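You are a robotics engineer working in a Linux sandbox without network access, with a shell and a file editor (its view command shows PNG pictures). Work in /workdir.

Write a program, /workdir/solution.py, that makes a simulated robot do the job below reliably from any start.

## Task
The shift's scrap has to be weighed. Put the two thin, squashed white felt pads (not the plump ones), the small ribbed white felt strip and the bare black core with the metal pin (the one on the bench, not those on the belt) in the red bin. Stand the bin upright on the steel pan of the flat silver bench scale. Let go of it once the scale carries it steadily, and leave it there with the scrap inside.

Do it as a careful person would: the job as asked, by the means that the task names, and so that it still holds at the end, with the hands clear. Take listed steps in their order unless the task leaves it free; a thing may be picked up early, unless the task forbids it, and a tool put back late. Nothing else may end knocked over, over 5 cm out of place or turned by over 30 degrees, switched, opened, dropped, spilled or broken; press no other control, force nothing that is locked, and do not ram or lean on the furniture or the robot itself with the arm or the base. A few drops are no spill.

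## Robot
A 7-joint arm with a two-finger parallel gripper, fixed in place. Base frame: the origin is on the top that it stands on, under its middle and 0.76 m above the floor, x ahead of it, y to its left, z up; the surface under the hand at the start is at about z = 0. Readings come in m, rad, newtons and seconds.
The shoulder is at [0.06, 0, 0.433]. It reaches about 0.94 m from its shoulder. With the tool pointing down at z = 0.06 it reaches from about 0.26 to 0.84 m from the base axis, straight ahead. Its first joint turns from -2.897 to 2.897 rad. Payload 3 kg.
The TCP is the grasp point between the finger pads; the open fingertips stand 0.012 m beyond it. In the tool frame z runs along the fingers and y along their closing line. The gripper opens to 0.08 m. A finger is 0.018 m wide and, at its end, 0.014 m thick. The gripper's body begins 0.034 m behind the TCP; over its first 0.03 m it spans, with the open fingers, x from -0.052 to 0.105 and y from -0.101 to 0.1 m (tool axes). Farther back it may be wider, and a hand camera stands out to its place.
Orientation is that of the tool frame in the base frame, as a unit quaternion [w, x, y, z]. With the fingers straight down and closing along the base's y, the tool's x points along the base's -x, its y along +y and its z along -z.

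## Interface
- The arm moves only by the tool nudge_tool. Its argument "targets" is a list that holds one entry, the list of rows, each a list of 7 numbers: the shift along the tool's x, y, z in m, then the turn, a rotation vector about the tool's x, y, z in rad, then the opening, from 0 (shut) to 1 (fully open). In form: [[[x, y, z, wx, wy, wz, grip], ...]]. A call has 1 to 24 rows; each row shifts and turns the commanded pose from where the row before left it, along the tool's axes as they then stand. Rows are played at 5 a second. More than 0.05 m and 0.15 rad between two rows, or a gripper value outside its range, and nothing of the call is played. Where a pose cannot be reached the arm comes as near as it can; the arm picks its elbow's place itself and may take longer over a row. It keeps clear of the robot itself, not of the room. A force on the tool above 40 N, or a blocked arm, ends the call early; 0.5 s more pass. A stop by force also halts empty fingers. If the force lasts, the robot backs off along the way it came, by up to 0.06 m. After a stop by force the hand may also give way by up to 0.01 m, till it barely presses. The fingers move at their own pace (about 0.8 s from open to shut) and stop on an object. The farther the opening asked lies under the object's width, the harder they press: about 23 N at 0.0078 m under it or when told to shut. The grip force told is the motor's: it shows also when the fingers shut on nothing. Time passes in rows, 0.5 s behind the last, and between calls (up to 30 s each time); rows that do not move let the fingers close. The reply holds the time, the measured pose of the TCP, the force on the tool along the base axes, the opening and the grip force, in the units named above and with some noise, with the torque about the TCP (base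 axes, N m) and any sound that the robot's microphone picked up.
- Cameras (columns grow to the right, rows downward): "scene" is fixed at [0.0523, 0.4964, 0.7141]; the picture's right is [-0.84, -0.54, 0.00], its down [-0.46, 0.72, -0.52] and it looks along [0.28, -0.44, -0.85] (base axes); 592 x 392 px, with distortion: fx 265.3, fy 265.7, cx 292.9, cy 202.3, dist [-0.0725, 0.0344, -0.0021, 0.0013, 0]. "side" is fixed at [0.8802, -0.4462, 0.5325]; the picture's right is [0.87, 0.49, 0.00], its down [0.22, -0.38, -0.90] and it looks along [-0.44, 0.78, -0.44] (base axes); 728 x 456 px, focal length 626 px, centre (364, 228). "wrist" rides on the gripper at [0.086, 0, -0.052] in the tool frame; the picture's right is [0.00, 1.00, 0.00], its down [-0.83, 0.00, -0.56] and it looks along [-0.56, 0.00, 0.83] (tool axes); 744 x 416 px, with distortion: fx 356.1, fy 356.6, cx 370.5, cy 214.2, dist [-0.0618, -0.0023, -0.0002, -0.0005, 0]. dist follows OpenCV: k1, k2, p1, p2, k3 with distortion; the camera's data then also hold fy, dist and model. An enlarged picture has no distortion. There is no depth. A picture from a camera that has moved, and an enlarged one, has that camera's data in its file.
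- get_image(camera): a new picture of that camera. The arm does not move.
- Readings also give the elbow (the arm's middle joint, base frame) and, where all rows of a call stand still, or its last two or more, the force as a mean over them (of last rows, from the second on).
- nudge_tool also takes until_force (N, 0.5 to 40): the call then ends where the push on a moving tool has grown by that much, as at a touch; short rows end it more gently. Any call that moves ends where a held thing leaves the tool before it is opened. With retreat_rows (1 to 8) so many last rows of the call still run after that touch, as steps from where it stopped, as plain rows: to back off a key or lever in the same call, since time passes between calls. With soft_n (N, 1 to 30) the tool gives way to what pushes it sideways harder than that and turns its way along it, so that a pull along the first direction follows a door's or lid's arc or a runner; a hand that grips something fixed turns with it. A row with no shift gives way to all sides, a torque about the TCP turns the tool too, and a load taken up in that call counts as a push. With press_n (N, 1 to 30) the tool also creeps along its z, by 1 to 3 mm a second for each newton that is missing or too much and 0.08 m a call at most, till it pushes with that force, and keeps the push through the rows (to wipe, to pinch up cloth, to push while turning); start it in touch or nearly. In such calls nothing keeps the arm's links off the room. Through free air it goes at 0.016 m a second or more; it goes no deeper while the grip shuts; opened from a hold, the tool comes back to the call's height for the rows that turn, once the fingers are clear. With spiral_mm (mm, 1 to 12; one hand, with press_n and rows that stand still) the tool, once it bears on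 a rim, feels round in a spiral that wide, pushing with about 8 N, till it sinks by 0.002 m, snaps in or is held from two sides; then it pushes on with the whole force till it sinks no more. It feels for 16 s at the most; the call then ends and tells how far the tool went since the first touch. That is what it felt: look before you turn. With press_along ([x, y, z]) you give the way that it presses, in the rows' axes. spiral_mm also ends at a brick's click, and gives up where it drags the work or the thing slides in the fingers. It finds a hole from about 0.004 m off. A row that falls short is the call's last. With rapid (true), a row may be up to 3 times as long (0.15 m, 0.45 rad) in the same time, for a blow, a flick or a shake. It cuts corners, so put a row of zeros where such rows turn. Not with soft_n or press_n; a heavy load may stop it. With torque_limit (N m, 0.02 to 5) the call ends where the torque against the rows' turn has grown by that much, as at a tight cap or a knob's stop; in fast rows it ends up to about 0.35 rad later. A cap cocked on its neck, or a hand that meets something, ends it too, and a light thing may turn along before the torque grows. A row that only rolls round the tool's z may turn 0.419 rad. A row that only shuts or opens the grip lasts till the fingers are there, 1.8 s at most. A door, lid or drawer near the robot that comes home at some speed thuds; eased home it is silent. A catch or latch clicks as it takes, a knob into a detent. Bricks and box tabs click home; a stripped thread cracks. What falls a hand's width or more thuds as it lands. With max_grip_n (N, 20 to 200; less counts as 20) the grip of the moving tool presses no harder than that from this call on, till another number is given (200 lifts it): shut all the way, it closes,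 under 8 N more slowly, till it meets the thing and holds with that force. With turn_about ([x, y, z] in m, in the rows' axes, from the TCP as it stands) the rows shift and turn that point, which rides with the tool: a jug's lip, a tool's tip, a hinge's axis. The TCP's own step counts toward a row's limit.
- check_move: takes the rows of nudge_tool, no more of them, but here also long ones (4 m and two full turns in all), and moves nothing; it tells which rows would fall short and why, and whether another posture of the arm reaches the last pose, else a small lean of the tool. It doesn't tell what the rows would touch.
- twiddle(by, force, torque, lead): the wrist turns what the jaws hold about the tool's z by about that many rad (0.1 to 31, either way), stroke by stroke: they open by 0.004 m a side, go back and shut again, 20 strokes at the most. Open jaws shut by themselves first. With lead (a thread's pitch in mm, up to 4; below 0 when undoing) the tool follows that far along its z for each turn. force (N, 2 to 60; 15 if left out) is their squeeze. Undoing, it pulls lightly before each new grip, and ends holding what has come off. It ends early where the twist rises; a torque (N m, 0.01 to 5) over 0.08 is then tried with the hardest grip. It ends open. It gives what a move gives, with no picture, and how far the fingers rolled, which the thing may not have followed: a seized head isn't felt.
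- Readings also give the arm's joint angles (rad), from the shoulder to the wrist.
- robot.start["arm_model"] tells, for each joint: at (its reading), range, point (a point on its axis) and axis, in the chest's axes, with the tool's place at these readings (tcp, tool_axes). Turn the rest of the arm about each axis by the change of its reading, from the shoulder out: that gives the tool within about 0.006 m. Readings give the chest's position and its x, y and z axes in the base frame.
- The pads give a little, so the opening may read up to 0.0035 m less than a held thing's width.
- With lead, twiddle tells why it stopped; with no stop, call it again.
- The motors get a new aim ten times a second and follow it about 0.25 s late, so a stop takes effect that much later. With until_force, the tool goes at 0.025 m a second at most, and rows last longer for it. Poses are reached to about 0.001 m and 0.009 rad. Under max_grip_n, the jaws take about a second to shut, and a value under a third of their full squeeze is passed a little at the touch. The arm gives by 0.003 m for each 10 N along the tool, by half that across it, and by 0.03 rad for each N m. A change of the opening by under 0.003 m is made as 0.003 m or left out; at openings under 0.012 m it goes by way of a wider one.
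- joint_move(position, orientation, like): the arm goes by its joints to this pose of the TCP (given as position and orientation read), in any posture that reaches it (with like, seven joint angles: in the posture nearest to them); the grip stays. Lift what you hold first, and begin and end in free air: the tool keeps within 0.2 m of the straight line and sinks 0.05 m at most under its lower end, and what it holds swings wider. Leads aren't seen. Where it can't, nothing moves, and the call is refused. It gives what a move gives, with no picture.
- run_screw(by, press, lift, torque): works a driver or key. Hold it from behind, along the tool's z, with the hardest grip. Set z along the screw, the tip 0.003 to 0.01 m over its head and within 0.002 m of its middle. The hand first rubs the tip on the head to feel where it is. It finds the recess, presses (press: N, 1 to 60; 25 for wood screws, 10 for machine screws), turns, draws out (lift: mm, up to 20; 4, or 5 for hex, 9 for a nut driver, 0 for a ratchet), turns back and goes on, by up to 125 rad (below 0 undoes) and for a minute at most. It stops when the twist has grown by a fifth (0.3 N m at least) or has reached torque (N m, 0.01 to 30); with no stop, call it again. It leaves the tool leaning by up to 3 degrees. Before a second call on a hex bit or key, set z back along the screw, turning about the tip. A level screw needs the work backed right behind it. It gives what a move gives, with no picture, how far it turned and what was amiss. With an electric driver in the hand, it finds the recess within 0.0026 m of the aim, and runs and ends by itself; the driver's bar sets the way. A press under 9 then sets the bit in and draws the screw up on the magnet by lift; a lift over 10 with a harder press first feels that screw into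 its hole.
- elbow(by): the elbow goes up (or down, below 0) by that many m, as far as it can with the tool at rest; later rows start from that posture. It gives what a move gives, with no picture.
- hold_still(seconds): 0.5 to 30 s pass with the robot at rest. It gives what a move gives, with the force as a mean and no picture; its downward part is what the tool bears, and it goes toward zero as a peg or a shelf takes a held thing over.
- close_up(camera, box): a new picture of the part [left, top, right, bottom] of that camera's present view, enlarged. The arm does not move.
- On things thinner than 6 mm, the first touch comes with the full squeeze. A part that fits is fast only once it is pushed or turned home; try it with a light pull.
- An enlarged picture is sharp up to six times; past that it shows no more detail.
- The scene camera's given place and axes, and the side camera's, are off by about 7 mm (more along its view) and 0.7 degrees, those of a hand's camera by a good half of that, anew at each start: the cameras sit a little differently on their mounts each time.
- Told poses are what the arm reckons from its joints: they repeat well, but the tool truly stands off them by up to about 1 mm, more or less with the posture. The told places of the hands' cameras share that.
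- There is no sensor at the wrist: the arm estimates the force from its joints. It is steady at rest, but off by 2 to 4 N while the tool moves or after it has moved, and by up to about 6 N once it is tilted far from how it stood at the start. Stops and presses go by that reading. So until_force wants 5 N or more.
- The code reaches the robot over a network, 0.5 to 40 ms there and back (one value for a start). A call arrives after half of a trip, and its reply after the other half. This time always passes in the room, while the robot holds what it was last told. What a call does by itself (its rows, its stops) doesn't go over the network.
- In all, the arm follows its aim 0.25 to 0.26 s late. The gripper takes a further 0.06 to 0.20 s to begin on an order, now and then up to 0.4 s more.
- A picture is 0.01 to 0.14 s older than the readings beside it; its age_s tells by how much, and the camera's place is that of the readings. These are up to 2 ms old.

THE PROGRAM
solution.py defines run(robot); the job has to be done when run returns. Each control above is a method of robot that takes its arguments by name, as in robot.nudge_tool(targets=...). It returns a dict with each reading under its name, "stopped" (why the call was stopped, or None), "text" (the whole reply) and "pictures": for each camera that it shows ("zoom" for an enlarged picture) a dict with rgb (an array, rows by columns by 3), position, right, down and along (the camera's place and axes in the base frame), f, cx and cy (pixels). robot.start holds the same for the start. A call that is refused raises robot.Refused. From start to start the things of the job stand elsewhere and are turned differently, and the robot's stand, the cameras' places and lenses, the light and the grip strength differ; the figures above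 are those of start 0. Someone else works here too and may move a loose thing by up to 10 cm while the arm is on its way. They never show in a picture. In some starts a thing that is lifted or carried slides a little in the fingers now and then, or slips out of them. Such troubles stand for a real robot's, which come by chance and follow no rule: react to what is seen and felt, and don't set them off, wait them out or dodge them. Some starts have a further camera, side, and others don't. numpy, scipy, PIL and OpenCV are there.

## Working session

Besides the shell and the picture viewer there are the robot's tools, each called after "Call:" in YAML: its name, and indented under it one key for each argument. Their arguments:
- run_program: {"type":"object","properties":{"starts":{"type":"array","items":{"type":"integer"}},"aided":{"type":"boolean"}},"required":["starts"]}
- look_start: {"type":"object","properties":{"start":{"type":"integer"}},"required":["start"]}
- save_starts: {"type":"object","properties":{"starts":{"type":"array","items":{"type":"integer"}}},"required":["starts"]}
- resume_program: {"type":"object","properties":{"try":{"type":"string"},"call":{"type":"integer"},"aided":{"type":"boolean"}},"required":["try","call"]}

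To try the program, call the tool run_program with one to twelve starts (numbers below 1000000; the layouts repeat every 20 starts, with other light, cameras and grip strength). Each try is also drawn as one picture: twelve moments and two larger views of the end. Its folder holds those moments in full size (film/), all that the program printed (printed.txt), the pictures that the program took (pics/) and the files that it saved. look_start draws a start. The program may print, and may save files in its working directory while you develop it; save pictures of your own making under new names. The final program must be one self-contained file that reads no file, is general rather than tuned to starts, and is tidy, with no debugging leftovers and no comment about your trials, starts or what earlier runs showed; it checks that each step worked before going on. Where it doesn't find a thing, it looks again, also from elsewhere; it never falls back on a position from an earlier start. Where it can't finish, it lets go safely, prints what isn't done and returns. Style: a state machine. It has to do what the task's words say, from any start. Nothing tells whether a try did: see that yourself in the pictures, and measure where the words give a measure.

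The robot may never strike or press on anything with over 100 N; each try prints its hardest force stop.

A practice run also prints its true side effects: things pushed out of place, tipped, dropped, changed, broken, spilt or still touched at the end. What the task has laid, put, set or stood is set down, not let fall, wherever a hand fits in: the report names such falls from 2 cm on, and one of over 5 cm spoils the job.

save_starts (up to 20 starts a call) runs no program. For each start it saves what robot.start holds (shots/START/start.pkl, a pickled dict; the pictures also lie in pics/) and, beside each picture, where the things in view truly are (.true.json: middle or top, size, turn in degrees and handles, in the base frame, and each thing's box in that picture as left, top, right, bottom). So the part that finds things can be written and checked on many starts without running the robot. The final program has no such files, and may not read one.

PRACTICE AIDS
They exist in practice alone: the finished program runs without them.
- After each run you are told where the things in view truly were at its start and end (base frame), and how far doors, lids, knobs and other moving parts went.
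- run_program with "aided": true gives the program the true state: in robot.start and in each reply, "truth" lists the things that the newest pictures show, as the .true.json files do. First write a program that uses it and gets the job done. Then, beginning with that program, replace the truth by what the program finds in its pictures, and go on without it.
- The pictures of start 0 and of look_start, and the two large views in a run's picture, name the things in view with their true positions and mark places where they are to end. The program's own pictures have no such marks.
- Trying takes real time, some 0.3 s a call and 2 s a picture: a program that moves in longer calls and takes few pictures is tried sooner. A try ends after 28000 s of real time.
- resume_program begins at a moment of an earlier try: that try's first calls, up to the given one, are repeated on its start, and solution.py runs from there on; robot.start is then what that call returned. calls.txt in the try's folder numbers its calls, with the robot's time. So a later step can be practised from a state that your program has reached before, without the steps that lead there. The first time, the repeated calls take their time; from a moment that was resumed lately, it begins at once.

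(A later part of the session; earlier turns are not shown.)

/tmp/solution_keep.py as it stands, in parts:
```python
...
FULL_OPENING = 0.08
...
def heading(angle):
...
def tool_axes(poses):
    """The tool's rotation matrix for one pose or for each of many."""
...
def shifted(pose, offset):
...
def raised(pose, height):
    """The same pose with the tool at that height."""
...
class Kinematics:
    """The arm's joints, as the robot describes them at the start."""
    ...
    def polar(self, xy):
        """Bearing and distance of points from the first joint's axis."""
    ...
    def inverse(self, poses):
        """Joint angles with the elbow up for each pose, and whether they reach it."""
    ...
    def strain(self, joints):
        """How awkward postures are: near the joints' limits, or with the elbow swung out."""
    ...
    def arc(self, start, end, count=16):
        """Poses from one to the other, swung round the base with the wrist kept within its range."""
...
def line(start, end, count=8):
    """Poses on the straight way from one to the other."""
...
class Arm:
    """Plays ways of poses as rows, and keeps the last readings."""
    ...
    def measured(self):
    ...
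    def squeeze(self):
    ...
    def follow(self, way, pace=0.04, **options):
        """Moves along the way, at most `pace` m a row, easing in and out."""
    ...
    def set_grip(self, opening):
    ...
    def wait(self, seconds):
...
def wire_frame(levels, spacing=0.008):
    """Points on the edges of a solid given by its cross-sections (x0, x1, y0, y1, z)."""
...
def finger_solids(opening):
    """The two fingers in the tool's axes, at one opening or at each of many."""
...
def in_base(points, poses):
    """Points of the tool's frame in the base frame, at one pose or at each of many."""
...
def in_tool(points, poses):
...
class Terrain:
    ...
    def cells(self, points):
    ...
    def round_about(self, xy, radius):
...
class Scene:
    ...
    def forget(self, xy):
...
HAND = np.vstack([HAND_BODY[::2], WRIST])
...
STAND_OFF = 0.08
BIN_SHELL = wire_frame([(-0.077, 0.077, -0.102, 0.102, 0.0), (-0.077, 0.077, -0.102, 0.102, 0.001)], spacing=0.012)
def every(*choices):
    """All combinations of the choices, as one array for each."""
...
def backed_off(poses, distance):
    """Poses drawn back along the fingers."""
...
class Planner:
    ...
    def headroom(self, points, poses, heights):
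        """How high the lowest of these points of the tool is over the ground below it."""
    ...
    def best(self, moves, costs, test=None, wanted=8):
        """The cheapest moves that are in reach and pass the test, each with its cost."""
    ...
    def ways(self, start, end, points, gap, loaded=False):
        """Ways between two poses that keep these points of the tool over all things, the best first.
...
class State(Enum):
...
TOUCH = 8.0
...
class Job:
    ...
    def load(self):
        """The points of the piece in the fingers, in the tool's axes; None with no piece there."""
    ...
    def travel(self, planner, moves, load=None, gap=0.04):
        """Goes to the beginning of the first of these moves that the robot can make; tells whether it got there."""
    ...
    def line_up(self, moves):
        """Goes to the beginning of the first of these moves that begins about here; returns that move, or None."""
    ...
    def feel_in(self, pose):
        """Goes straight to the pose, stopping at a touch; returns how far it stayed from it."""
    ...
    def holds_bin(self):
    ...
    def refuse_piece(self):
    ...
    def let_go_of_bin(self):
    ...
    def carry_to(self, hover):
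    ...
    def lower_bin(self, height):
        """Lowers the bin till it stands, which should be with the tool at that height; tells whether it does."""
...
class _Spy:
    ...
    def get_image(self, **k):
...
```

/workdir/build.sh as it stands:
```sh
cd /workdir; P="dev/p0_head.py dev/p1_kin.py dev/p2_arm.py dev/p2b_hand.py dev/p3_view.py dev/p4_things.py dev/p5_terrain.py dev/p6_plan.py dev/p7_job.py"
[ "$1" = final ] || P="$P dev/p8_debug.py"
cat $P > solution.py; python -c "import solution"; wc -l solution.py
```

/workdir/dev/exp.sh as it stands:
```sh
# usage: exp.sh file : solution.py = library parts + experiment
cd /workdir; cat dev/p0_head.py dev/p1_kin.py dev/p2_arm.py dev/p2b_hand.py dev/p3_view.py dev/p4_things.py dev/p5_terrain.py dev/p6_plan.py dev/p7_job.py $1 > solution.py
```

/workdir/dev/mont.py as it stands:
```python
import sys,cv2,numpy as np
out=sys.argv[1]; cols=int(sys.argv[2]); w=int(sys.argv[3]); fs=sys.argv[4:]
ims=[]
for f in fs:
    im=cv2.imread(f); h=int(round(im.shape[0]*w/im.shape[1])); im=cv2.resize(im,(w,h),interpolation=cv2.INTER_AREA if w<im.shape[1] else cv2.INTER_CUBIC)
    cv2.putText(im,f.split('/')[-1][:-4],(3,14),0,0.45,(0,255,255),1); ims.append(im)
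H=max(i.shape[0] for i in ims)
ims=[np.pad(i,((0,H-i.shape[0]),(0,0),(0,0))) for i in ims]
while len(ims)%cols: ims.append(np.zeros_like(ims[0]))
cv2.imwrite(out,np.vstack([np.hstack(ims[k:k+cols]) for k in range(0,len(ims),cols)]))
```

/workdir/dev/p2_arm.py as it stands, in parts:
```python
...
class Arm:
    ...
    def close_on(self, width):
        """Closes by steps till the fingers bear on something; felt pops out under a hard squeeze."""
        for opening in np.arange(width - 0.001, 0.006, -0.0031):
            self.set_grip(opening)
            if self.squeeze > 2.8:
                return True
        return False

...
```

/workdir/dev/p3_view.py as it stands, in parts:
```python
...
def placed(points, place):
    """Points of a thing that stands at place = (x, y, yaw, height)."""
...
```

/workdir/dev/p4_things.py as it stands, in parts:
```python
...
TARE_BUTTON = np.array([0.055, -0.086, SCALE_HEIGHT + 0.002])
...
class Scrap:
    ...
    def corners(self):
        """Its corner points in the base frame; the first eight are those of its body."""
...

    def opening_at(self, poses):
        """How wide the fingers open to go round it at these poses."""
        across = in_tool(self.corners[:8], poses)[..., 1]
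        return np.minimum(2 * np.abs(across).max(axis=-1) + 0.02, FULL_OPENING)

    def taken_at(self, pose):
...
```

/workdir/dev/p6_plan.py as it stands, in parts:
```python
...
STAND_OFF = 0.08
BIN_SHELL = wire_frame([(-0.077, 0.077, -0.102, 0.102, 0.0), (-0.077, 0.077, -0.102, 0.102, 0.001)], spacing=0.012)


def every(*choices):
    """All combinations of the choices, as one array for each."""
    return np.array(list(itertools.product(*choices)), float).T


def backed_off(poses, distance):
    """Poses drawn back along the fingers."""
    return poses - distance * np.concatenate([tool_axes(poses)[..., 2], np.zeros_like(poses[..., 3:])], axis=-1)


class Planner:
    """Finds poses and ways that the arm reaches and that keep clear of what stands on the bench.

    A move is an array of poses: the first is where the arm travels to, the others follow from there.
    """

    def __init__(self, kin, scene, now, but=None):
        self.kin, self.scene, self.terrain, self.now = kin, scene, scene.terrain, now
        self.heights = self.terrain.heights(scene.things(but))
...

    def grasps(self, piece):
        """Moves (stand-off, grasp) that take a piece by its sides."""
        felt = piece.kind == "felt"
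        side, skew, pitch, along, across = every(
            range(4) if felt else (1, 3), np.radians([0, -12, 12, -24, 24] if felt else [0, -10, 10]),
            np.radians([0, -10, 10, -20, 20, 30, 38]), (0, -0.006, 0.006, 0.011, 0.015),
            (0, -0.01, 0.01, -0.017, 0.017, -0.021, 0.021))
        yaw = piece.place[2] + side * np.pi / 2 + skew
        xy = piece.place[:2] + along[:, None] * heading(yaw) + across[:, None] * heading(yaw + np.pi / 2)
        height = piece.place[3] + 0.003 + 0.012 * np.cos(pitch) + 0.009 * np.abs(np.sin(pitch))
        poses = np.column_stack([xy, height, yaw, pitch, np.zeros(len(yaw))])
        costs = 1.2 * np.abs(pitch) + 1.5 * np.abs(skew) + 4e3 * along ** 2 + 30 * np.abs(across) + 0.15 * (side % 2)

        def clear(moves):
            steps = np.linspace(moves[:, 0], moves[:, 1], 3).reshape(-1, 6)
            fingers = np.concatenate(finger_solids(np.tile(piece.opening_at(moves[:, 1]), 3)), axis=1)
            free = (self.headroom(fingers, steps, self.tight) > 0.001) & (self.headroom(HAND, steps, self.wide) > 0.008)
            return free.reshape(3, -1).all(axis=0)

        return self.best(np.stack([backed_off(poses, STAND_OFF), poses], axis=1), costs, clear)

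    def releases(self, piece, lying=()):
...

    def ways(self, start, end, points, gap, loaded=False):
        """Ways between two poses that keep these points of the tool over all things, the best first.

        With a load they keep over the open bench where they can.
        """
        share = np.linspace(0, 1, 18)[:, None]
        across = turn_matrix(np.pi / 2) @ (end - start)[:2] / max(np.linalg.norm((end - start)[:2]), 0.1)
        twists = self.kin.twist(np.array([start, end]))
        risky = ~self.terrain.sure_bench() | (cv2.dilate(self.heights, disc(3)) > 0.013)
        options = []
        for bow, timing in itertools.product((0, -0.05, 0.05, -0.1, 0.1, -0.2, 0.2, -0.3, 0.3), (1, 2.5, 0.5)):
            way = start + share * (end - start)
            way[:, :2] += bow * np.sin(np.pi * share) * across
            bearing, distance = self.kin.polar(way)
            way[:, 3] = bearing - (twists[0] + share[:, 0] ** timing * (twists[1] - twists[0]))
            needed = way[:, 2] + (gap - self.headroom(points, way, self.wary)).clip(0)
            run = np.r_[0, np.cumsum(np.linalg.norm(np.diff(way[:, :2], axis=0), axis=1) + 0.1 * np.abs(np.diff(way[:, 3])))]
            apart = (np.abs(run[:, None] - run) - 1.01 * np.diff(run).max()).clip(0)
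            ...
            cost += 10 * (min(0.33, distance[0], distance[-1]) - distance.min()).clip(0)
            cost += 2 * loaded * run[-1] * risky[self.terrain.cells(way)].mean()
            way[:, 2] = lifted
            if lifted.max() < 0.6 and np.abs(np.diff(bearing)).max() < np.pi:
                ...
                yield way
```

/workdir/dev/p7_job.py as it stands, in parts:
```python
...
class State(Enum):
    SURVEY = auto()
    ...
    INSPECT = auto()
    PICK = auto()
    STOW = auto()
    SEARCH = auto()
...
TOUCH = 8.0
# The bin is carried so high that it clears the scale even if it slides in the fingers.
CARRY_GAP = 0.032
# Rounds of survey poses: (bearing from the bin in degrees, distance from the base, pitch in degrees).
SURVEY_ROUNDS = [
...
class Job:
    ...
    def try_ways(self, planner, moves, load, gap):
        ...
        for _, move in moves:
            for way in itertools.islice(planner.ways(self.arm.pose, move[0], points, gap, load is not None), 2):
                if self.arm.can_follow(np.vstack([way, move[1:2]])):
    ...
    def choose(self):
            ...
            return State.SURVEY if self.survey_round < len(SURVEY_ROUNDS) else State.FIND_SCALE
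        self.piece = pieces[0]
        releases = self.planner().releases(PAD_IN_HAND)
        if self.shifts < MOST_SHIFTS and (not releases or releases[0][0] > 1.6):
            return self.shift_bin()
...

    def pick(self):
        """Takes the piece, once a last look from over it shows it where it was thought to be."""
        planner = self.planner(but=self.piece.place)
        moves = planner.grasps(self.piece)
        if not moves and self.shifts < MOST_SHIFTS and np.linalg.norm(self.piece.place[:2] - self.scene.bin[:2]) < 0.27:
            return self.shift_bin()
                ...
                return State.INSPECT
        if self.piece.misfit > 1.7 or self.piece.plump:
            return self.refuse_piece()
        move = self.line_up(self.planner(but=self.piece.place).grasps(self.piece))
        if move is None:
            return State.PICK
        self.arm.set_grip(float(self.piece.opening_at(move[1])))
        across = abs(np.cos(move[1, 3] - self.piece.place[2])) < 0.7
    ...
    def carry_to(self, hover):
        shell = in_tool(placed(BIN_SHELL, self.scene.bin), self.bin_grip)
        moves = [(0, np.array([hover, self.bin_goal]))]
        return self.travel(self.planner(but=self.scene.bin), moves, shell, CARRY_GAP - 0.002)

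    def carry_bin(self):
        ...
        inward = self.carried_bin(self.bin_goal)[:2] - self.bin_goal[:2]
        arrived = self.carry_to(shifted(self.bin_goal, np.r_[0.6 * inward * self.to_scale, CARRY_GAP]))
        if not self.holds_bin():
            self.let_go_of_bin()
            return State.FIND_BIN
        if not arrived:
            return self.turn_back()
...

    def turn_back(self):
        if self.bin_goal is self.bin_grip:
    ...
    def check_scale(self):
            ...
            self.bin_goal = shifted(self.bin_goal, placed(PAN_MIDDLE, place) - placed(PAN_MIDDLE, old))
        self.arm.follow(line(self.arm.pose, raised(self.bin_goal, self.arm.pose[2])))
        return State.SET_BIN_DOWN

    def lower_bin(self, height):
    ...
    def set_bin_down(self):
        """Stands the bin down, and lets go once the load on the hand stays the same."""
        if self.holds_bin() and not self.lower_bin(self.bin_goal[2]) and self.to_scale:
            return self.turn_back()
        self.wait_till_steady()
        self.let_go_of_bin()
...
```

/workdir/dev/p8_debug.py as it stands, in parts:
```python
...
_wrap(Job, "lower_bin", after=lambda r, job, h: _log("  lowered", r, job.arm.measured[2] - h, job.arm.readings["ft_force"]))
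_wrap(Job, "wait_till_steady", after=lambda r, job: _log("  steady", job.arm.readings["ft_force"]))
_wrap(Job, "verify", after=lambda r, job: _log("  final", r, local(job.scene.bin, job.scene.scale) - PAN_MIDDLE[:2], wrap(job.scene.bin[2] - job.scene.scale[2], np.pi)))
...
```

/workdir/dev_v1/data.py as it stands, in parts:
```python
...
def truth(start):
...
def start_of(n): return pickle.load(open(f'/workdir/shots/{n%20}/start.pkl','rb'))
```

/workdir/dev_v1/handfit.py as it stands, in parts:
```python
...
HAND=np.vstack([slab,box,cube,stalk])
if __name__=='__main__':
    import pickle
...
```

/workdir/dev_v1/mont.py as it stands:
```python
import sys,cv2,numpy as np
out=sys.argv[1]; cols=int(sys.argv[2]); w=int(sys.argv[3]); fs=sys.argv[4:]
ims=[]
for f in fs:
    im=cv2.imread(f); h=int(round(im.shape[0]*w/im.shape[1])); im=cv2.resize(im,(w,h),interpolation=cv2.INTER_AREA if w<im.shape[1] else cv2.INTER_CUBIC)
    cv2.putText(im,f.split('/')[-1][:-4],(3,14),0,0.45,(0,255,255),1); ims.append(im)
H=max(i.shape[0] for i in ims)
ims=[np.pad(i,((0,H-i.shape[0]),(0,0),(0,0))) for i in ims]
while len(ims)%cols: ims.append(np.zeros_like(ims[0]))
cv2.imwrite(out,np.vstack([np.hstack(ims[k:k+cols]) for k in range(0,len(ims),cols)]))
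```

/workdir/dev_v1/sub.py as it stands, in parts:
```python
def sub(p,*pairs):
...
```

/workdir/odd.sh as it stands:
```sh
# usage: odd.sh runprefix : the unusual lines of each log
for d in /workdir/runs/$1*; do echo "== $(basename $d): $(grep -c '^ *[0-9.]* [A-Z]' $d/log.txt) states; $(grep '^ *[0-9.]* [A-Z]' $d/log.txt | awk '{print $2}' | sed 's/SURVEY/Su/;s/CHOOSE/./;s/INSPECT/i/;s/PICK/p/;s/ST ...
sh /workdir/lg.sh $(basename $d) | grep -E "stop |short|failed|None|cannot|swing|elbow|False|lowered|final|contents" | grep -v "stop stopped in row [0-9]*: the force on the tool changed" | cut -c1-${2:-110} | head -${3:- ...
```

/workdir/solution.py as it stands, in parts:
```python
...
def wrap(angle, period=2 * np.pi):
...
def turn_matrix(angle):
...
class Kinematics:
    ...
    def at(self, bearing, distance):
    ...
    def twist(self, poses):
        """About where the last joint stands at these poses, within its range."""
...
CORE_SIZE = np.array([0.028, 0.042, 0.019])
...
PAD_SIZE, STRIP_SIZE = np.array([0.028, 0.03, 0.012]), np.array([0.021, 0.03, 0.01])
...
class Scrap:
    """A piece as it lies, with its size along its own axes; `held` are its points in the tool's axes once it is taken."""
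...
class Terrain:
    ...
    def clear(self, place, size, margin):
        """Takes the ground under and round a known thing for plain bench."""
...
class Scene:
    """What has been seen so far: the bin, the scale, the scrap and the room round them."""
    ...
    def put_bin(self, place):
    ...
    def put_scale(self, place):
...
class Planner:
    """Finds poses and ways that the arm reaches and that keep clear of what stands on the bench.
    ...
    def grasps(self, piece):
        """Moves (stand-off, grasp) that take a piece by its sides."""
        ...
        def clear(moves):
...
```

```bash
cd /workdir && cat dev/p5_terrain.py && cat > /tmp/e1.py <<'E'

def run(robot):
    arm = Arm(robot); kin=Kinematics(robot.start if 'arm_model' in robot.start else __import__('pickle').load(open('/workdir/shots/19/start.pkl','rb')))
    xy=np.array([0.337,-0.816]); bearing=kin.polar(xy)[0]
    yaw, pitch, finger, short = every(np.radians(np.arange(-60, 61, 10)), np.radians([20, 25, 30, 38]), (-1, 1), (0, 0.004, 0.008, 0.012))
    poses=np.column_stack([np.zeros((len(yaw),3)), bearing+np.pi+yaw, pitch, 0*yaw])
    tip=np.column_stack([-0.009+0*yaw, 0.047*finger, 0.012+0*yaw])
    poses[:,:3]=np.column_stack([xy-short[:,None]*heading(bearing), 0.009+0*yaw])-(tool_axes(poses)@tip[...,None])[...,0]
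    j,ok=kin.inverse(poses)
    cost=100*short+pitch+0.3*kin.strain(j)+1e3*~ok
    for k in np.argsort(cost)[:8]: print(np.degrees([yaw[k],pitch[k]]),finger[k],short[k],cost[k].round(2),j[k].round(2))
    p=poses[np.argmin(cost)]
    print(arm.follow(line(arm.pose,raised(arm.pose,0.16))))
    print(arm.follow(kin.arc(arm.pose,backed_off(p,0.1))))
    print(arm.follow(line(arm.pose,shifted(p,[0,0,0.02])))); robot.get_image(camera='wrist')
    print(arm.readings['ft_force'])
    print(arm.follow(line(arm.pose,p),until_force=12), arm.measured[:3]-p[:3]); arm.wait(0.5); print(arm.readings['ft_force']); robot.get_image(camera='wrist')
    q=shifted(p,np.r_[-0.06*heading(bearing),0])
    print(arm.follow(line(arm.pose,q),pace=0.006), arm.readings['ft_force']); robot.get_image(camera='wrist')
    arm.follow(line(arm.pose,raised(q,0.08))); robot.get_image(camera='wrist')
E
sh dev/exp.sh /tmp/e1.py
```

```text
# ---------------------------------------------------------------- the bench

class Terrain:
    """How high things may stand on the bench, cell by cell.

    Wherever a picture shows green bench or floor, the whole line of sight is free.
    """

    CELL, RANGE = 0.008, 1.1
    LEVELS = (0.0, 0.012, 0.025, 0.045, 0.07, 0.1, 0.13, 0.17, 0.22, 0.28)
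    UNSEEN, TALL = 0.15, 2.0
    # The robot's own stand: its plate, and the columns (x, y, radius) that rise from it.
    PLATE_PLACE, PLATE_SIZE = np.array([-0.022, 0.048, 0.0, 0.0]), np.array([0.335, 0.345, 0.1])
    COLUMNS = ((0.06, 0.0, 0.08), (-0.155, 0.175, 0.04))

    def __init__(self):
        ticks = np.arange(-self.RANGE, self.RANGE, self.CELL)
        self.xy = np.stack(np.meshgrid(ticks, ticks, indexing="ij"), axis=-1)
        self.carved = np.where(self.round_about(np.array(self.COLUMNS[0]), 0.52), self.LEVELS[-1], self.TALL)
        self.seen, self.behind_bin, self.stood_on = np.zeros((3, *self.carved.shape), bool)
        self.stood_on[self.cells([0.0, 0.0])] = True

    def cells(self, points):
        index = np.round((np.asarray(points)[..., :2] + self.RANGE) / self.CELL).astype(int)
        return tuple(np.moveaxis(np.clip(index, 0, len(self.xy) - 1), -1, 0))

    def footprint(self, place, size, margin=0.0):
        return (np.abs(local(self.xy, place)) < size[:2] / 2 + margin).all(axis=-1)

    def round_about(self, xy, radius):
        return np.linalg.norm(self.xy - xy[:2], axis=-1) < radius

    def add(self, view):
        green, red = shrunk(view.green, 1), grown(view.red, 4) & view.shown
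        low_things = red.copy()
        for tray in contours_of(view.teal, 300):
            low_things |= filled(view.shape, cv2.convexHull(tray)[:, 0]) & view.shown
        ground = np.dstack([self.xy, np.zeros(self.carved.shape)])
        self.seen |= view.sample(view.shown & ~red, ground)
        self.behind_bin |= view.sample(red, ground)
        for level in self.LEVELS:
            unsure = self.carved > level
            free = view.sample(green | low_things if level > BIN_HEIGHT else green, ground[unsure] + [0, 0, level])
            self.carved[unsure] = np.where(free, level, self.carved[unsure])

    def clear(self, place, size, margin):
        """Takes the ground under and round a known thing for plain bench."""
        self.carved[self.footprint(place, size, margin)] = 0
        self.stood_on |= self.footprint(place, size, -0.004)

    def heights(self, things=()):
        """The height of each cell, with the robot's stand and these (place, size) on it."""
        heights = np.where(self.seen, self.carved, np.minimum(self.carved, self.UNSEEN * ~self.behind_bin))
        beside_plate = self.footprint(self.PLATE_PLACE, self.PLATE_SIZE, 0.08)
        heights[beside_plate] = np.minimum(heights[beside_plate], self.PLATE_SIZE[2])
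        for place, size in [(self.PLATE_PLACE, self.PLATE_SIZE), *things]:
            inside = self.footprint(place, size)
            heights[inside] = np.maximum(heights[inside], place[3] + size[2])
        for *xy, radius in self.COLUMNS:
            heights[self.round_about(xy, radius)] = self.TALL
        return heights.astype(np.float32)

    def open_ground(self, point):
        """The ground that hangs together with this point, with the small things on it; the rail ends it."""
        _, labels = cv2.connectedComponents(opened(self.heights() == 0, 2).astype(np.uint8), connectivity=4)
        return shrunk(grown(labels == labels[self.cells(point)], 5), 5)

    def sure_bench(self):
        """The ground between the things that stand on the bench: the floor is just as green."""
        corners = np.argwhere(self.stood_on)[:, ::-1].astype(np.int32)
        return filled(self.carved.shape, cv2.convexHull(corners)[:, 0])


class Scene:
    """What has been seen so far: the bin, the scale, the scrap and the room round them."""

    def __init__(self):
        self.terrain = Terrain()
        self.bin = self.scale = None
        self.sighted = []
        self.pieces = []

    def put_bin(self, place):
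        self.bin = place
        self.terrain.clear(place, BIN_SIZE, 0.015)

    def put_scale(self, place):
        self.scale = place
        self.terrain.clear(place, SCALE_SIZE, 0.015)

    def things(self, but=None):
        """(place, size) of each known thing, but for the one that stands at the given place."""
        things = [(self.bin, BIN_SIZE), (self.scale, SCALE_SIZE)] + [(p.place, p.size) for p in self.pieces]
        return [(place, size) for place, size in things
                if place is not None and (but is None or np.linalg.norm(place[:2] - but[:2]) > 0.015)]

    def note(self, view):
        """Takes in a picture; returns the small things that it shows on the bench."""
        self.terrain.add(view)
        bare = shrunk(view.green, 3)
        self.sighted = [s for s in self.sighted if not view.sample(bare, np.r_[s.xy, 0.006])]
        new = sightings(view, [placed(SCALE[0], self.scale)])
        self.sighted += new
        return new

    def forget(self, xy):
        self.sighted = [s for s in self.sighted if np.linalg.norm(s.xy - xy[:2]) > SAME_PIECE]
        self.pieces = [p for p in self.pieces if np.linalg.norm(p.place[:2] - xy[:2]) > SAME_PIECE]

    def sort_out(self):
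        """Lists the things on the bench that may be scrap, the likeliest first."""
        ground, level = self.terrain.open_ground(self.scale), self.terrain.heights() == 0
        groups = []
        for sighting in sorted(self.sighted, key=lambda s: (not s.whole, s.distance)):
            group = next((g for g in groups if np.linalg.norm(g[0].xy - sighting.xy) < SAME_PIECE), None)
            if group is None:
                groups.append([sighting])
            elif sighting.whole:
                group.append(sighting)
        groups = [max(([s for s in group if s.kind == kind] for kind in ("core", "felt")), key=len) for group in groups]
        ranked = []
        for group in groups:
            if ground[self.terrain.cells(group[0].xy)] and np.linalg.norm(group[0].xy) < 1.05:
                piece = measure(*group[:3])
                clutter = 1 - level[self.terrain.round_about(piece.place, 0.09)].mean()
                heap = sum(np.linalg.norm(other[0].xy - group[0].xy) < 0.09 for other in groups) - 1
                ranked.append((piece.misfit + 1.5 / len(group) + 4 * clutter + 0.7 * heap, piece))
        self.pieces = [piece for doubt, piece in sorted(ranked, key=lambda entry: entry[0]) if doubt < 3.2]
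        self.ranked = ranked
        for piece in self.pieces:
            if piece.misfit < 1.2 and len(piece.seen) > 1:
                self.terrain.clear(piece.place, piece.size, 0.02)
```

Call:
resume_program:
  try: "013_start59"
  call: 40

```text
start 59: the program ran to its end; ended at 75 s after 11 calls; force stops 0; side effects: none; picture: runs/016_start59/film.png
truly, at the start (base frame, m): crushed pad middle [0.337, -0.816, 0.006], turned -100.0 degrees; reject bin middle [0.204, -0.233, 0.043], turned -3.0 degrees; crushed pad middle [0.359, -0.689, 0.006], turned -92.0 degrees; ribbed felt strip middle [0.601, -0.559, 0.005], turned 135.0 degrees; core with a torn wire middle [0.481, -0.552, 0.009], turned 135.0 degrees; bench scale pan top [0.164, -0.614, 0.018], turned 135.0 degrees
truly, at the end (base frame, m): crushed pad middle [0.336, -0.816, 0.006], turned -100.0 degrees; reject bin middle [0.204, -0.233, 0.043], turned -3.0 degrees; crushed pad middle [0.206, -0.179, 0.009], turned -24.0 degrees; ribbed felt strip middle [0.601, -0.559, 0.005], turned 135.0 degrees; core with a torn wire middle [0.481, -0.552, 0.009], turned 135.0 degrees; bench scale pan top [0.164, -0.614, 0.018], turned 135.0 degrees; bench scale middle [0.177, -0.601, 0.009], turned 135.0 degrees; bench scale tare button middle [0.199, -0.501, 0.019], slid to -0.0 (shut 0.0, open 0.002); finished core middle [0.078, -0.943, 0.006], turned 42.0 degrees; fitted pad middle [0.088, -0.955, 0.007], turned 42.0 degrees; tester power switch middle [0.587, -0.832, 0.05], turned to 90.0 degrees (shut 0.0, open 90.0); vaporiser core middle [-0.016, -0.853, 0.006], turned -114.0 degrees; test key middle [0.625, -0.793, 0.05], slid to -0.0 (shut 0.0, open 0.005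); wick sleeve middle [-0.038, -0.524, 0.005], turned 139.0 degrees; wick sleeve middle [-0.014, -0.487, 0.009], turned -147.0 degrees; wick sleeve middle [-0.024, -0.498, 0.009], turned -149.0 degrees
truly, parts that move: bench scale tare button slides from 0 (shut) to 2 (open) mm: -0 at the start, -0 to -0 on the way, -0 at the end; tester power switch turns from 0 (shut) to 90 (open) degrees: 90 at the start, 90 to 90 on the way, 90 at the end; test key slides from 0 (shut) to 5 (open) mm: -0 at the start, -0 to -0 on the way, -0 at the end; call lamp switch turns from 0 (shut) to 90 (open) degrees: 0 at the start, 0 to 0 on the way, 0 at the end
[-40.  38.] -1.0 0.0 0.95 [-1.15  1.57 -0.25  0.71 -0.55  0.46 -1.85]
[-30.  38.] -1.0 0.0 0.98 [-1.19  1.59 -0.24  0.71 -0.46  0.33 -2.09]
[50. 38.] 1.0 0.0 1.12 [-1.35  1.6   0.22  0.62  0.58  0.64  1.69]
[-50.  38.] -1.0 0.0 1.13 [-1.14  1.6  -0.22  0.61 -0.58  0.64 -1.69]
[-20.  38.] -1.0 0.0 1.2 [-1.24  1.65 -0.17  0.61 -0.32  0.27 -2.44]
[-40.  38.] -1.0 0.004 1.25 [-1.14  1.53 -0.26  0.78 -0.55  0.43 -1.83]
[-30.  38.] -1.0 0.004 1.27 [-1.17  1.55 -0.26  0.78 -0.46  0.3  -2.07]
[50. 38.] 1.0 0.004 1.34 [-1.36  1.55  0.24  0.71  0.59  0.6   1.66]
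True
True
True
[0.3, -0.1, -0.4]
True [ 0.00029215 -0.00102292  0.00110292]
[0.4, -1.2, 3.3]
True [0.4, -2.2, -0.6]
```

```bash
cd /workdir && python dev/mont.py /tmp/m.png 2 744 $(ls runs/016_start59/pics/*_wrist.png | tail -4)
```

```text
(no output)
```

View /tmp/m.png

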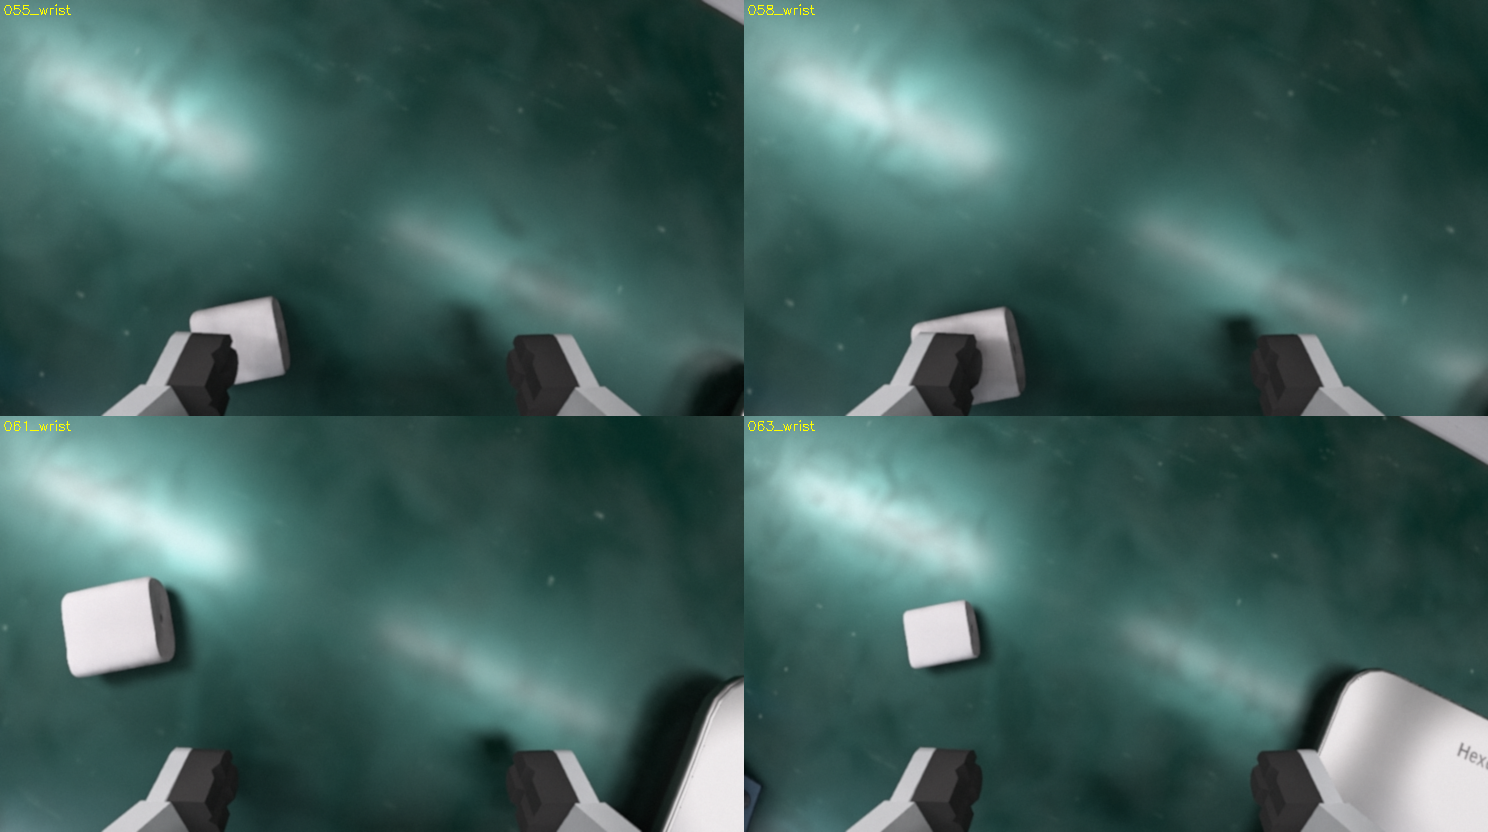

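```bash
cd /workdir && sh build.sh >/dev/null && cat > dev/plan_test.py <<'E'
import sys,time; sys.path.insert(0,'dev'); sys.path.insert(0,'.')
from data import truth,start_of
from solution import *
np.set_printoptions(suppress=True,linewidth=200,precision=3)
def true_scene(n):
    T=truth(n); sc=Scene(); sc.terrain.carved[:]=0; sc.terrain.seen[:]=True
    sc.put_bin(np.r_[T['bin'],0]); sc.put_scale(np.r_[T['scale'],0])
    for k in ('crushed pad','ribbed felt strip','core with a torn wire'):
        for t in T[k]:
            y=np.radians(t['yaw']); xy=np.array(t['centre'][:2])
            if k[:3]=='cor': p=Scrap('core',np.r_[xy+0.0185*heading(y+np.pi/2),y+np.pi,0],CORE_SIZE,0)
            else: p=Scrap('felt',np.r_[xy,y,0],PAD_SIZE if k[:3]=='cru' else STRIP_SIZE,0)
            sc.pieces.append(p); sc.terrain.clear(p.place,p.size,0.02)
    return sc
def show(kin,p): return f"r{kin.polar(p)[1]:.2f} z{p[2]:.3f} tw{np.degrees(kin.twist(p)):.0f} p{np.degrees(p[4]):.0f} r{np.degrees(p[5]):.0f}"
if __name__=='__main__':
  for n in eval(sys.argv[1]):
    st=start_of(n); kin=Kinematics(st); sc=true_scene(n); now=np.r_[kin.at(0.,0.4),0.4,0,0,0]
    out=[]; t=time.time()
    for p in sc.pieces:
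        g=Planner(kin,sc,now,but=p.place).grasps(p)
        if not g: out.append(p.kind+' NONE')
        elif g[0][0]>0.5:
            q=g[0][1][1]; off=turn_matrix(-q[3])@(q[:2]-p.place[:2])
            out.append(f"{p.kind} {g[0][0]:.1f} "+show(kin,q)+f" off{(off*1000).round()} skew{np.degrees(wrap(q[3]-p.place[2],np.pi/2)):.0f}")
    print(n,' '.join(out),round(time.time()-t,1))
E
python dev/plan_test.py 'range(20)'
```

```text
0 felt 0.9 r0.83 z0.018 tw-146 p30 r0 off[0. 0.] skew0 0.8
1  0.9
2  0.8
3 core 0.9 r0.64 z0.017 tw82 p20 r0 off[0. 0.] skew10 0.6
4 core 0.7 r0.65 z0.015 tw88 p0 r0 off[-0. 17.] skew0 0.5
5  0.8
6  0.8
7 felt 0.5 r0.23 z0.017 tw-10 p20 r0 off[0. 0.] skew0 0.7
8 felt 0.9 r0.83 z0.018 tw-146 p30 r0 off[0. 0.] skew0 0.9
9  0.7
10  0.8
11  0.8
12 felt 0.9 r0.83 z0.018 tw-149 p30 r0 off[0. 0.] skew0 1.0
13  0.9
14  0.7
15 felt 0.9 r0.83 z0.018 tw-146 p30 r0 off[0. 0.] skew0 1.1
16 felt 0.9 r0.83 z0.018 tw-146 p30 r0 off[0. 0.] skew0 1.1
17 core 0.6 r0.64 z0.015 tw77 p0 r0 off[ 6. -0.] skew10 0.8
18 felt 2.4 r0.84 z0.018 tw-152 p38 r0 off[11. 21.] skew0 2.9
19 felt 2.6 r0.84 z0.018 tw-152 p38 r0 off[15. 17.] skew0 2.9
```

```bash
cd /workdir && cat dev/sub.py && python - <<'E'
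import sys; sys.path.insert(0,'dev')
from sub import sub
sub('p2_arm','''        """Closes by steps till the fingers bear on something; felt pops out under a hard squeeze."""
        for opening in np.arange(width - 0.001, 0.006, -0.0031):
            self.set_grip(opening)
            if self.squeeze > 2.8:
                return True
''','''        """Closes only so far that the fingers bear on a thing that wide; felt pops out under a hard squeeze."""
        for under in (0.007, 0.012):
            self.set_grip(max(width - under, 0.0))
            self.wait(1.0)
            if self.squeeze > 2:
                return True
''')
sub('p6_plan','''BIN_SHELL = wire_frame([(-0.077, 0.077, -0.102, 0.102, 0.0), (-0.077, 0.077, -0.102, 0.102, 0.001)], spacing=0.012)


def every(*choices):
    """All combinations of the choices, as one array for each."""
    return np.array(list(itertools.product(*choices)), float).T
''','''

def every(*choices):
    """All combinations of the choices, as one array for each."""
    return np.array(list(itertools.product(*choices)), float).T


BIN_UNDERSIDE = every(np.linspace(-0.077, 0.077, 9), np.linspace(-0.102, 0.102, 12), [0]).T
''',
'''class Planner:''','''def poses_round(piece, yaw, pitch, along):
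    """Poses with the fingertips just over the bench on both sides of a piece, set back from its middle by `along`."""
    height = piece.place[3] + 0.003 + 0.012 * np.cos(pitch) + 0.009 * np.abs(np.sin(pitch))
    return np.column_stack([piece.place[:2] + along[:, None] * heading(yaw), height, yaw, pitch, np.zeros(len(yaw))])


def sideways(poses, distances):
    """Poses shifted along the fingers' closing line."""
    return poses + distances[:, None] * np.column_stack([tool_axes(poses)[..., 1], np.zeros((len(poses), 3))])


class Planner:''',
'''    def grasps(self, piece):''','''    def passable(self, moves, openings):
        """Whether hand and fingers keep clear of all things through each of these moves."""
        steps = np.concatenate([moves, (moves[:, 1:] + moves[:, :-1]) / 2], axis=1)
        poses = steps.reshape(-1, 6)
        fingers = np.concatenate(finger_solids(np.repeat(np.broadcast_to(openings, len(moves)), steps.shape[1])), axis=1)
        free = (self.headroom(fingers, poses, self.tight) > 0.001) & (self.headroom(HAND, poses, self.wide) > 0.008)
        return free.reshape(steps.shape[:2]).all(axis=1)

    def grasps(self, piece):''',
'''            np.radians([0, -10, 10, -20, 20, 30, 38]), (0, -0.006, 0.006, 0.011, 0.015),
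            (0, -0.01, 0.01, -0.017, 0.017, -0.021, 0.021))
        yaw = piece.place[2] + side * np.pi / 2 + skew
        xy = piece.place[:2] + along[:, None] * heading(yaw) + across[:, None] * heading(yaw + np.pi / 2)
        height = piece.place[3] + 0.003 + 0.012 * np.cos(pitch) + 0.009 * np.abs(np.sin(pitch))
        poses = np.column_stack([xy, height, yaw, pitch, np.zeros(len(yaw))])
        costs = 1.2 * np.abs(pitch) + 1.5 * np.abs(skew) + 4e3 * along ** 2 + 30 * np.abs(across) + 0.15 * (side % 2)

        def clear(moves):
            steps = np.linspace(moves[:, 0], moves[:, 1], 3).reshape(-1, 6)
            fingers = np.concatenate(finger_solids(np.tile(piece.opening_at(moves[:, 1]), 3)), axis=1)
            free = (self.headroom(fingers, steps, self.tight) > 0.001) & (self.headroom(HAND, steps, self.wide) > 0.008)
            return free.reshape(3, -1).all(axis=0)

        return self.best(np.stack([backed_off(poses, STAND_OFF), poses], axis=1), costs, clear)
''','''            np.radians([0, -10, 10, -20, 20, 30, 38]), (0, -0.005, 0.005), (0, -0.01, 0.01, -0.017, 0.017))
        poses = sideways(poses_round(piece, piece.place[2] + side * np.pi / 2 + skew, pitch, along), across)
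        costs = 1.2 * np.abs(pitch) + 1.5 * np.abs(skew) + 30 * (np.abs(along) + np.abs(across)) + 0.15 * (side % 2)
        return self.best(np.stack([backed_off(poses, STAND_OFF), poses], axis=1), costs,
                         lambda moves: self.passable(moves, piece.opening_at(moves[:, 1])))

    def rakes(self, piece):
        """Moves (stand-off, beside, end) in which one wide-open finger sweeps a far piece towards the base."""
        bearing, distance = self.kin.polar(piece.place)
        if distance < 0.8:
            return []
        side, skew, pitch, along = every(range(4), np.radians([0, -8, 8]), np.radians([20, 30, 38]),
                                         np.arange(0, 0.021, 0.001))
        poses = poses_round(piece, piece.place[2] + side * np.pi / 2 + skew, pitch, along)
        outward = tool_axes(poses)[:, :2, 1] @ heading(bearing)
        poses = sideways(poses, -np.sign(outward) * (FULL_OPENING / 2 - piece.half_width(poses) - 0.003))
        # A finger that doesn't reach the piece's middle would soon spin it, so it sweeps only a little.
        ends = sideways(poses, -np.sign(outward) * np.where(along < 0.009, 0.05, 0.02))
        costs = 100 * along + 3 * np.abs(skew) + 0.5 * pitch - np.abs(outward)
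        useful = np.abs(outward) > 0.25
        return self.best(np.stack([backed_off(poses, STAND_OFF), poses, ends], axis=1)[useful], costs[useful],
                         lambda moves: self.passable(moves, FULL_OPENING))
''',
'''    def ways(self, start, end, points, gap, loaded=False):
        """Ways between two poses that keep these points of the tool over all things, the best first.

        With a load they keep over the open bench where they can.
        """
''','''    def ways(self, start, end, points, gap, load=None):
        """Ways between two poses that keep these points of the tool over all things, the best first.

        A load may slip, so it is kept over the open bench where it can be, and away from the scale's button.
        """
''',
'''        options = []
        for bow, timing in itertools.product((0, -0.05, 0.05, -0.1, 0.1, -0.2, 0.2, -0.3, 0.3), (1, 2.5, 0.5)):
''','''        button = self.terrain.round_about(placed(TARE_BUTTON, self.scene.scale), 0.022)
        options = []
        for bow, timing in itertools.product((0, -0.05, 0.05, -0.1, 0.1, -0.15, 0.15, -0.2, 0.2, -0.3, 0.3), (1, 2.5, 0.5)):
''',
'''            cost += 2 * loaded * run[-1] * risky[self.terrain.cells(way)].mean()
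''','''            if load is not None:
                over_button = button[self.terrain.cells(in_base(load, way))].any(axis=1)
                cost += 2 * run[-1] * risky[self.terrain.cells(way)].mean() + 10 * over_button.mean()
''')
sub('p4_things','''    def opening_at(self, poses):
        """How wide the fingers open to go round it at these poses."""
        across = in_tool(self.corners[:8], poses)[..., 1]
        return np.minimum(2 * np.abs(across).max(axis=-1) + 0.02, FULL_OPENING)
''','''    def half_width(self, poses):
        """How far its body stands out from the tool's middle along the closing line, at these poses."""
        return np.abs(in_tool(self.corners[:8], poses)[..., 1]).max(axis=-1)

    def opening_at(self, poses):
        return np.minimum(2 * self.half_width(poses) + 0.02, FULL_OPENING)
''')
sub('p7_job','''    PICK = auto()
''','''    APPROACH = auto()
    RAKE = auto()
    PICK = auto()
''',
'''# The bin is carried so high that it clears the scale even if it slides in the fingers.
CARRY_GAP = 0.032
''','''# The bin is carried so high that it clears the scale however far it slides in the fingers.
CARRY_GAP = 0.042
# It comes over the pan from this side of the scale, away from the button.
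OFF_BUTTON = np.array([-0.07, 0.0])
''',
'points, gap, load is not None), 2)','points, gap, load), 2)',
'''                self.piece = piece
                return State.PICK
''','''                self.piece = piece
                return State.APPROACH
''',
'''    def pick(self):
        """Takes the piece, once a last look from over it shows it where it was thought to be."""
        planner = self.planner(but=self.piece.place)
        moves = planner.grasps(self.piece)
''','''    def approach(self):
        """Goes over the piece, for a last look at whether it lies where it was thought to."""
        planner = self.planner(but=self.piece.place)
        moves = planner.grasps(self.piece) or planner.rakes(self.piece)
''',
'''        if self.piece.misfit > 1.7 or self.piece.plump:
            return self.refuse_piece()
        move = self.line_up(self.planner(but=self.piece.place).grasps(self.piece))
        if move is None:
            return State.PICK
''','''        return self.refuse_piece() if self.piece.misfit > 1.7 or self.piece.plump else State.PICK

    def rake(self):
        """Sweeps a piece that lies too far off for a grasp a little nearer."""
        move = self.line_up(self.planner(but=self.piece.place).rakes(self.piece))
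        if move is None:
            return State.APPROACH
        if self.feel_in(move[1]) < 0.004:
            self.arm.follow(line(self.arm.pose, move[2]), pace=0.004, until_force=TOUCH)
            self.arm.follow(line(self.arm.pose, self.arm.pose + 0.15 * (move[1] - move[2])))
        self.arm.follow(line(self.arm.pose, backed_off(self.arm.pose, STAND_OFF)))
        self.scene.forget(self.piece.place)
        self.piece = replace(self.piece, seen=())
        return State.INSPECT

    def pick(self):
        """Takes the piece by its sides."""
        moves = self.planner(but=self.piece.place).grasps(self.piece)
        move = self.line_up(moves)
        if move is None:
            return State.APPROACH if moves else State.RAKE
''',
'''        shell = in_tool(placed(BIN_SHELL, self.scene.bin), self.bin_grip)
        moves = [(0, np.array([hover, self.bin_goal]))]
        return self.travel(self.planner(but=self.scene.bin), moves, shell, CARRY_GAP - 0.002)
''','''        underside = in_tool(placed(BIN_UNDERSIDE, self.scene.bin), self.bin_grip)
        moves = [(0, np.array([hover, self.bin_goal]))]
        return self.travel(self.planner(but=self.scene.bin), moves, underside, CARRY_GAP - 0.002)

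    def off_button(self):
        return turn_matrix(self.scene.scale[2]) @ OFF_BUTTON
''',
'''        arrived = self.carry_to(shifted(self.bin_goal, np.r_[0.6 * inward * self.to_scale, CARRY_GAP]))
        if not self.holds_bin():
            self.let_go_of_bin()
            return State.FIND_BIN
''','''        aside = 0.6 * inward + self.off_button() if self.to_scale else np.zeros(2)
        arrived = self.carry_to(shifted(self.bin_goal, np.r_[aside, CARRY_GAP]))
        if not self.holds_bin():
            return self.bin_slipped()
''',
'''    def turn_back(self):''','''    def bin_slipped(self):
        self.let_go_of_bin()
        return State.FIND_BIN

    def turn_back(self):''',
'''        self.arm.follow(line(self.arm.pose, raised(self.bin_goal, self.arm.pose[2])))
        return State.SET_BIN_DOWN
''','''        over_pan = raised(self.bin_goal, self.arm.pose[2])
        arrived = self.arm.follow([shifted(over_pan, np.r_[self.off_button(), 0]), over_pan], pace=0.02)
        if not self.holds_bin():
            return self.bin_slipped()
        return State.SET_BIN_DOWN if arrived else State.CARRY_BIN
''',
'''        if self.holds_bin() and not self.lower_bin(self.bin_goal[2]) and self.to_scale:
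            return self.turn_back()
''','''        stands = self.lower_bin(self.bin_goal[2])
        if not self.holds_bin():
            return self.bin_slipped()
        if self.to_scale and not stands:
            return self.turn_back()
''')
E
sed -i 's|_wrap(Job, "wait_till_steady", after=lambda r, job: _log("  steady", job.arm.readings\["ft_force"\]))|_wrap(Job, "wait_till_steady", after=lambda r, job: (_log("  steady", job.arm.readings["ft_force"]), job.picture()))|' dev/p8_debug.py
sed -i 's|s/PICK/p/;|s/APPROACH/a/;s/PICK/p/;|; s|\\. i p s/IPS|\\. i a p s/IPS|' odd.sh; sh build.sh; grep -n "def placed" -A8 dev/p3_view.py dev/p4_things.py | head -30; cat dev/p3_view.py
```

```text
def sub(p,*pairs):
    p='/workdir/dev/'+p+'.py'; s=open(p).read()
    for a,b in zip(pairs[::2],pairs[1::2]):
        assert s.count(a)==1,(p,a,s.count(a)); s=s.replace(a,b)
    open(p,'w').write(s)
1754 solution.py
dev/p3_view.py:139:def placed(points, place):
dev/p3_view.py-140-    """Points of a thing that stands at place = (x, y, yaw, height)."""
dev/p3_view.py-141-    return np.concatenate([points[..., :2] @ turn_matrix(place[2]).T + place[:2], points[..., 2:] + place[3]], axis=-1)
dev/p3_view.py-142-
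dev/p3_view.py-143-
dev/p3_view.py-144-def local(xy, place):
dev/p3_view.py-145-    """Level coordinates of points in the axes of a thing that stands at that place."""
dev/p3_view.py-146-    return (np.asarray(xy)[..., :2] - place[:2]) @ turn_matrix(place[2])
dev/p3_view.py-147-

# ---------------------------------------------------------------- pictures

def disc(radius):
    return cv2.getStructuringElement(cv2.MORPH_ELLIPSE, (2 * radius + 1, 2 * radius + 1))


def grown(mask, radius):
    return cv2.dilate(mask.astype(np.uint8), disc(radius)) > 0


def shrunk(mask, radius):
    return cv2.erode(mask.astype(np.uint8), disc(radius)) > 0


def opened(mask, radius):
    return grown(shrunk(mask, radius), radius)


def contours_of(mask, least_area=0):
    """The outer contours of a mask's patches as arrays of pixels, the largest first."""
    found, _ = cv2.findContours(mask.astype(np.uint8), cv2.RETR_EXTERNAL, cv2.CHAIN_APPROX_NONE)
    return [c[:, 0] for c in sorted(found, key=cv2.contourArea, reverse=True) if cv2.contourArea(c) >= least_area]


def filled(shape, polygon):
    return cv2.fillPoly(np.zeros(shape, np.uint8), [np.round(polygon).astype(np.int32)], 1) > 0


def beyond_hull(points, corners):
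    """How far each point lies outside the convex hull of the corners; negative inside."""
    hull = corners[cv2.convexHull(corners.astype(np.float32), returnPoints=False)[:, 0]]
    sides = np.roll(hull, -1, axis=0) - hull
    normals = sides[:, ::-1] * [1, -1] / (np.linalg.norm(sides, axis=1, keepdims=True) + 1e-12)
    return (points @ normals.T - (hull * normals).sum(axis=1)).max(axis=1)


class View:
    """One picture with its camera, sorted by colour.

    `mount` corrects the camera's told place (a shift and a turn in its own axes);
    `in_front` lists convex solids, such as the fingers, that hide part of the picture.
    """

    def __init__(self, picture, mount=np.zeros(6), in_front=()):
        told = np.array([picture["right"], picture["down"], picture["along"]], float)
        self.position = np.array(picture["position"]) + mount[:3] @ told
        self.axes = Rotation.from_rotvec(mount[3:]).as_matrix() @ told
        self.focal = np.array([picture["f"], picture.get("fy", picture["f"])])
        self.centre = np.array([picture["cx"], picture["cy"]])
        self.dist = np.array(picture.get("dist", np.zeros(5)), float)
        self.shape = picture["rgb"].shape[:2]

        self.colour = cv2.GaussianBlur(picture["rgb"].astype(np.float32), (0, 0), 0.8) + 4
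        red, green, blue = np.moveaxis(self.colour, 2, 0)
        self.bright, self.redness, self.blueness = green, red / green, blue / green
        self.shown = np.ones(self.shape, bool)
        for solid in in_front:
            self.shown &= ~grown(self.cover(solid), 6)
        self.teal = (self.redness < 0.17) & (green > 70) & self.shown
        self.green = (self.redness < 0.85) & (self.blueness < 1.14) & ~self.teal & self.shown
        self.red = (self.redness > 1.45) & (red > 1.3 * blue) & (np.abs(green - blue) < 0.16 * red) & self.shown
        self.pale = (np.abs(self.redness - 1.04) < 0.19) & (np.abs(self.blueness - 1) < 0.2) & (green > 45) & self.shown

    def edges(self):
        """Where the colour changes as fast as at a thing's edge; round a glare it changes slowly."""
        logs = np.log(self.colour + 20)
        return cv2.morphologyEx(logs, cv2.MORPH_GRADIENT, np.ones((3, 3))).max(axis=2) > 0.1

    def rays(self, points):
        """Points of the room as directions (right, down) at unit depth, and their depths."""
        local = (points - self.position) @ self.axes.T
        return local[..., :2] / np.maximum(local[..., 2:], 0.005), local[..., 2]

    def pixels(self, points):
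        rays = self.rays(points)[0]
        rays = rays / np.maximum(1, np.linalg.norm(rays, axis=-1, keepdims=True) / 1.9)
        x, y = rays[..., 0], rays[..., 1]
        k1, k2, p1, p2, k3 = self.dist
        r2 = x * x + y * y
        radial = 1 + r2 * (k1 + r2 * (k2 + r2 * k3))
        bent = np.stack([x * radial + 2 * p1 * x * y + p2 * (r2 + 2 * x * x),
                         y * radial + 2 * p2 * x * y + p1 * (r2 + 2 * y * y)], axis=-1)
        return bent * self.focal + self.centre

    def rays_of(self, pixels):
        bent = (np.asarray(pixels, float).reshape(-1, 1, 2) - self.centre) / self.focal
        return cv2.undistortPoints(bent, np.eye(3), self.dist)[:, 0]

    def ground(self, pixels, height):
        """Where these pixels lie on the level plane at that height."""
        rays = self.rays_of(pixels)
        ways = np.column_stack([rays, np.ones(len(rays))]) @ self.axes
        return self.position[:2] + ways[:, :2] * (height - self.position[2]) / np.minimum(ways[:, 2:], -0.02)

    def sample(self, layer, points):
        """What a layer of the picture holds at points of the room; zero outside the picture."""
        column, row = np.moveaxis(np.round(self.pixels(points)).astype(int), -1, 0)
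        inside = (row >= 0) & (row < self.shape[0]) & (column >= 0) & (column < self.shape[1])
        return np.where(inside, layer[row * inside, column * inside], layer.dtype.type(0))

    def cover(self, solid):
        """The part of the picture that a convex solid takes up."""
        between = np.linspace(solid[:, None], solid[None], 5).reshape(-1, 3)
        return filled(self.shape, cv2.convexHull(self.pixels(between).astype(np.float32))[:, 0])

    def outline(self, contour, beside=None):
        """The part of a contour that is a thing's own edge, not the picture's or a finger's."""
        free = shrunk(np.pad(self.shown, 1), 3)[1:-1, 1:-1]
        if beside is not None:
            free &= grown(beside, 4)
        kept = contour[free[contour[:, 1], contour[:, 0]]]
        return Outline(self, self.rays_of(kept[::1 + len(kept) // 200])) if len(kept) >= 12 else None


@dataclass
class Outline:
    view: View
    rays: np.ndarray

    def gaps(self, solids):
        """How far (m) each point lies outside the silhouette of these convex solids."""
        gaps = []
        for solid in solids:
            corners, depths = self.view.rays(solid)
            gaps.append(beyond_hull(self.rays, corners) * np.abs(depths).mean())
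        return np.min(gaps, axis=0)


def ring(width, length, radius, height, steps=4):
    """Corner points of a level rectangle with rounded corners."""
    angles = (np.arange(4)[:, None] + np.linspace(0, 1, steps)) * np.pi / 2
    corners = np.array([[1, 1], [-1, 1], [-1, -1], [1, -1]]) * [width / 2 - radius, length / 2 - radius]
    points = (corners[:, None] + radius * heading(angles)).reshape(-1, 2)
    return np.column_stack([points, np.full(len(points), height)])


def placed(points, place):
    """Points of a thing that stands at place = (x, y, yaw, height)."""
    return np.concatenate([points[..., :2] @ turn_matrix(place[2]).T + place[:2], points[..., 2:] + place[3]], axis=-1)


def local(xy, place):
    """Level coordinates of points in the axes of a thing that stands at that place."""
    return (np.asarray(xy)[..., :2] - place[:2]) @ turn_matrix(place[2])
```

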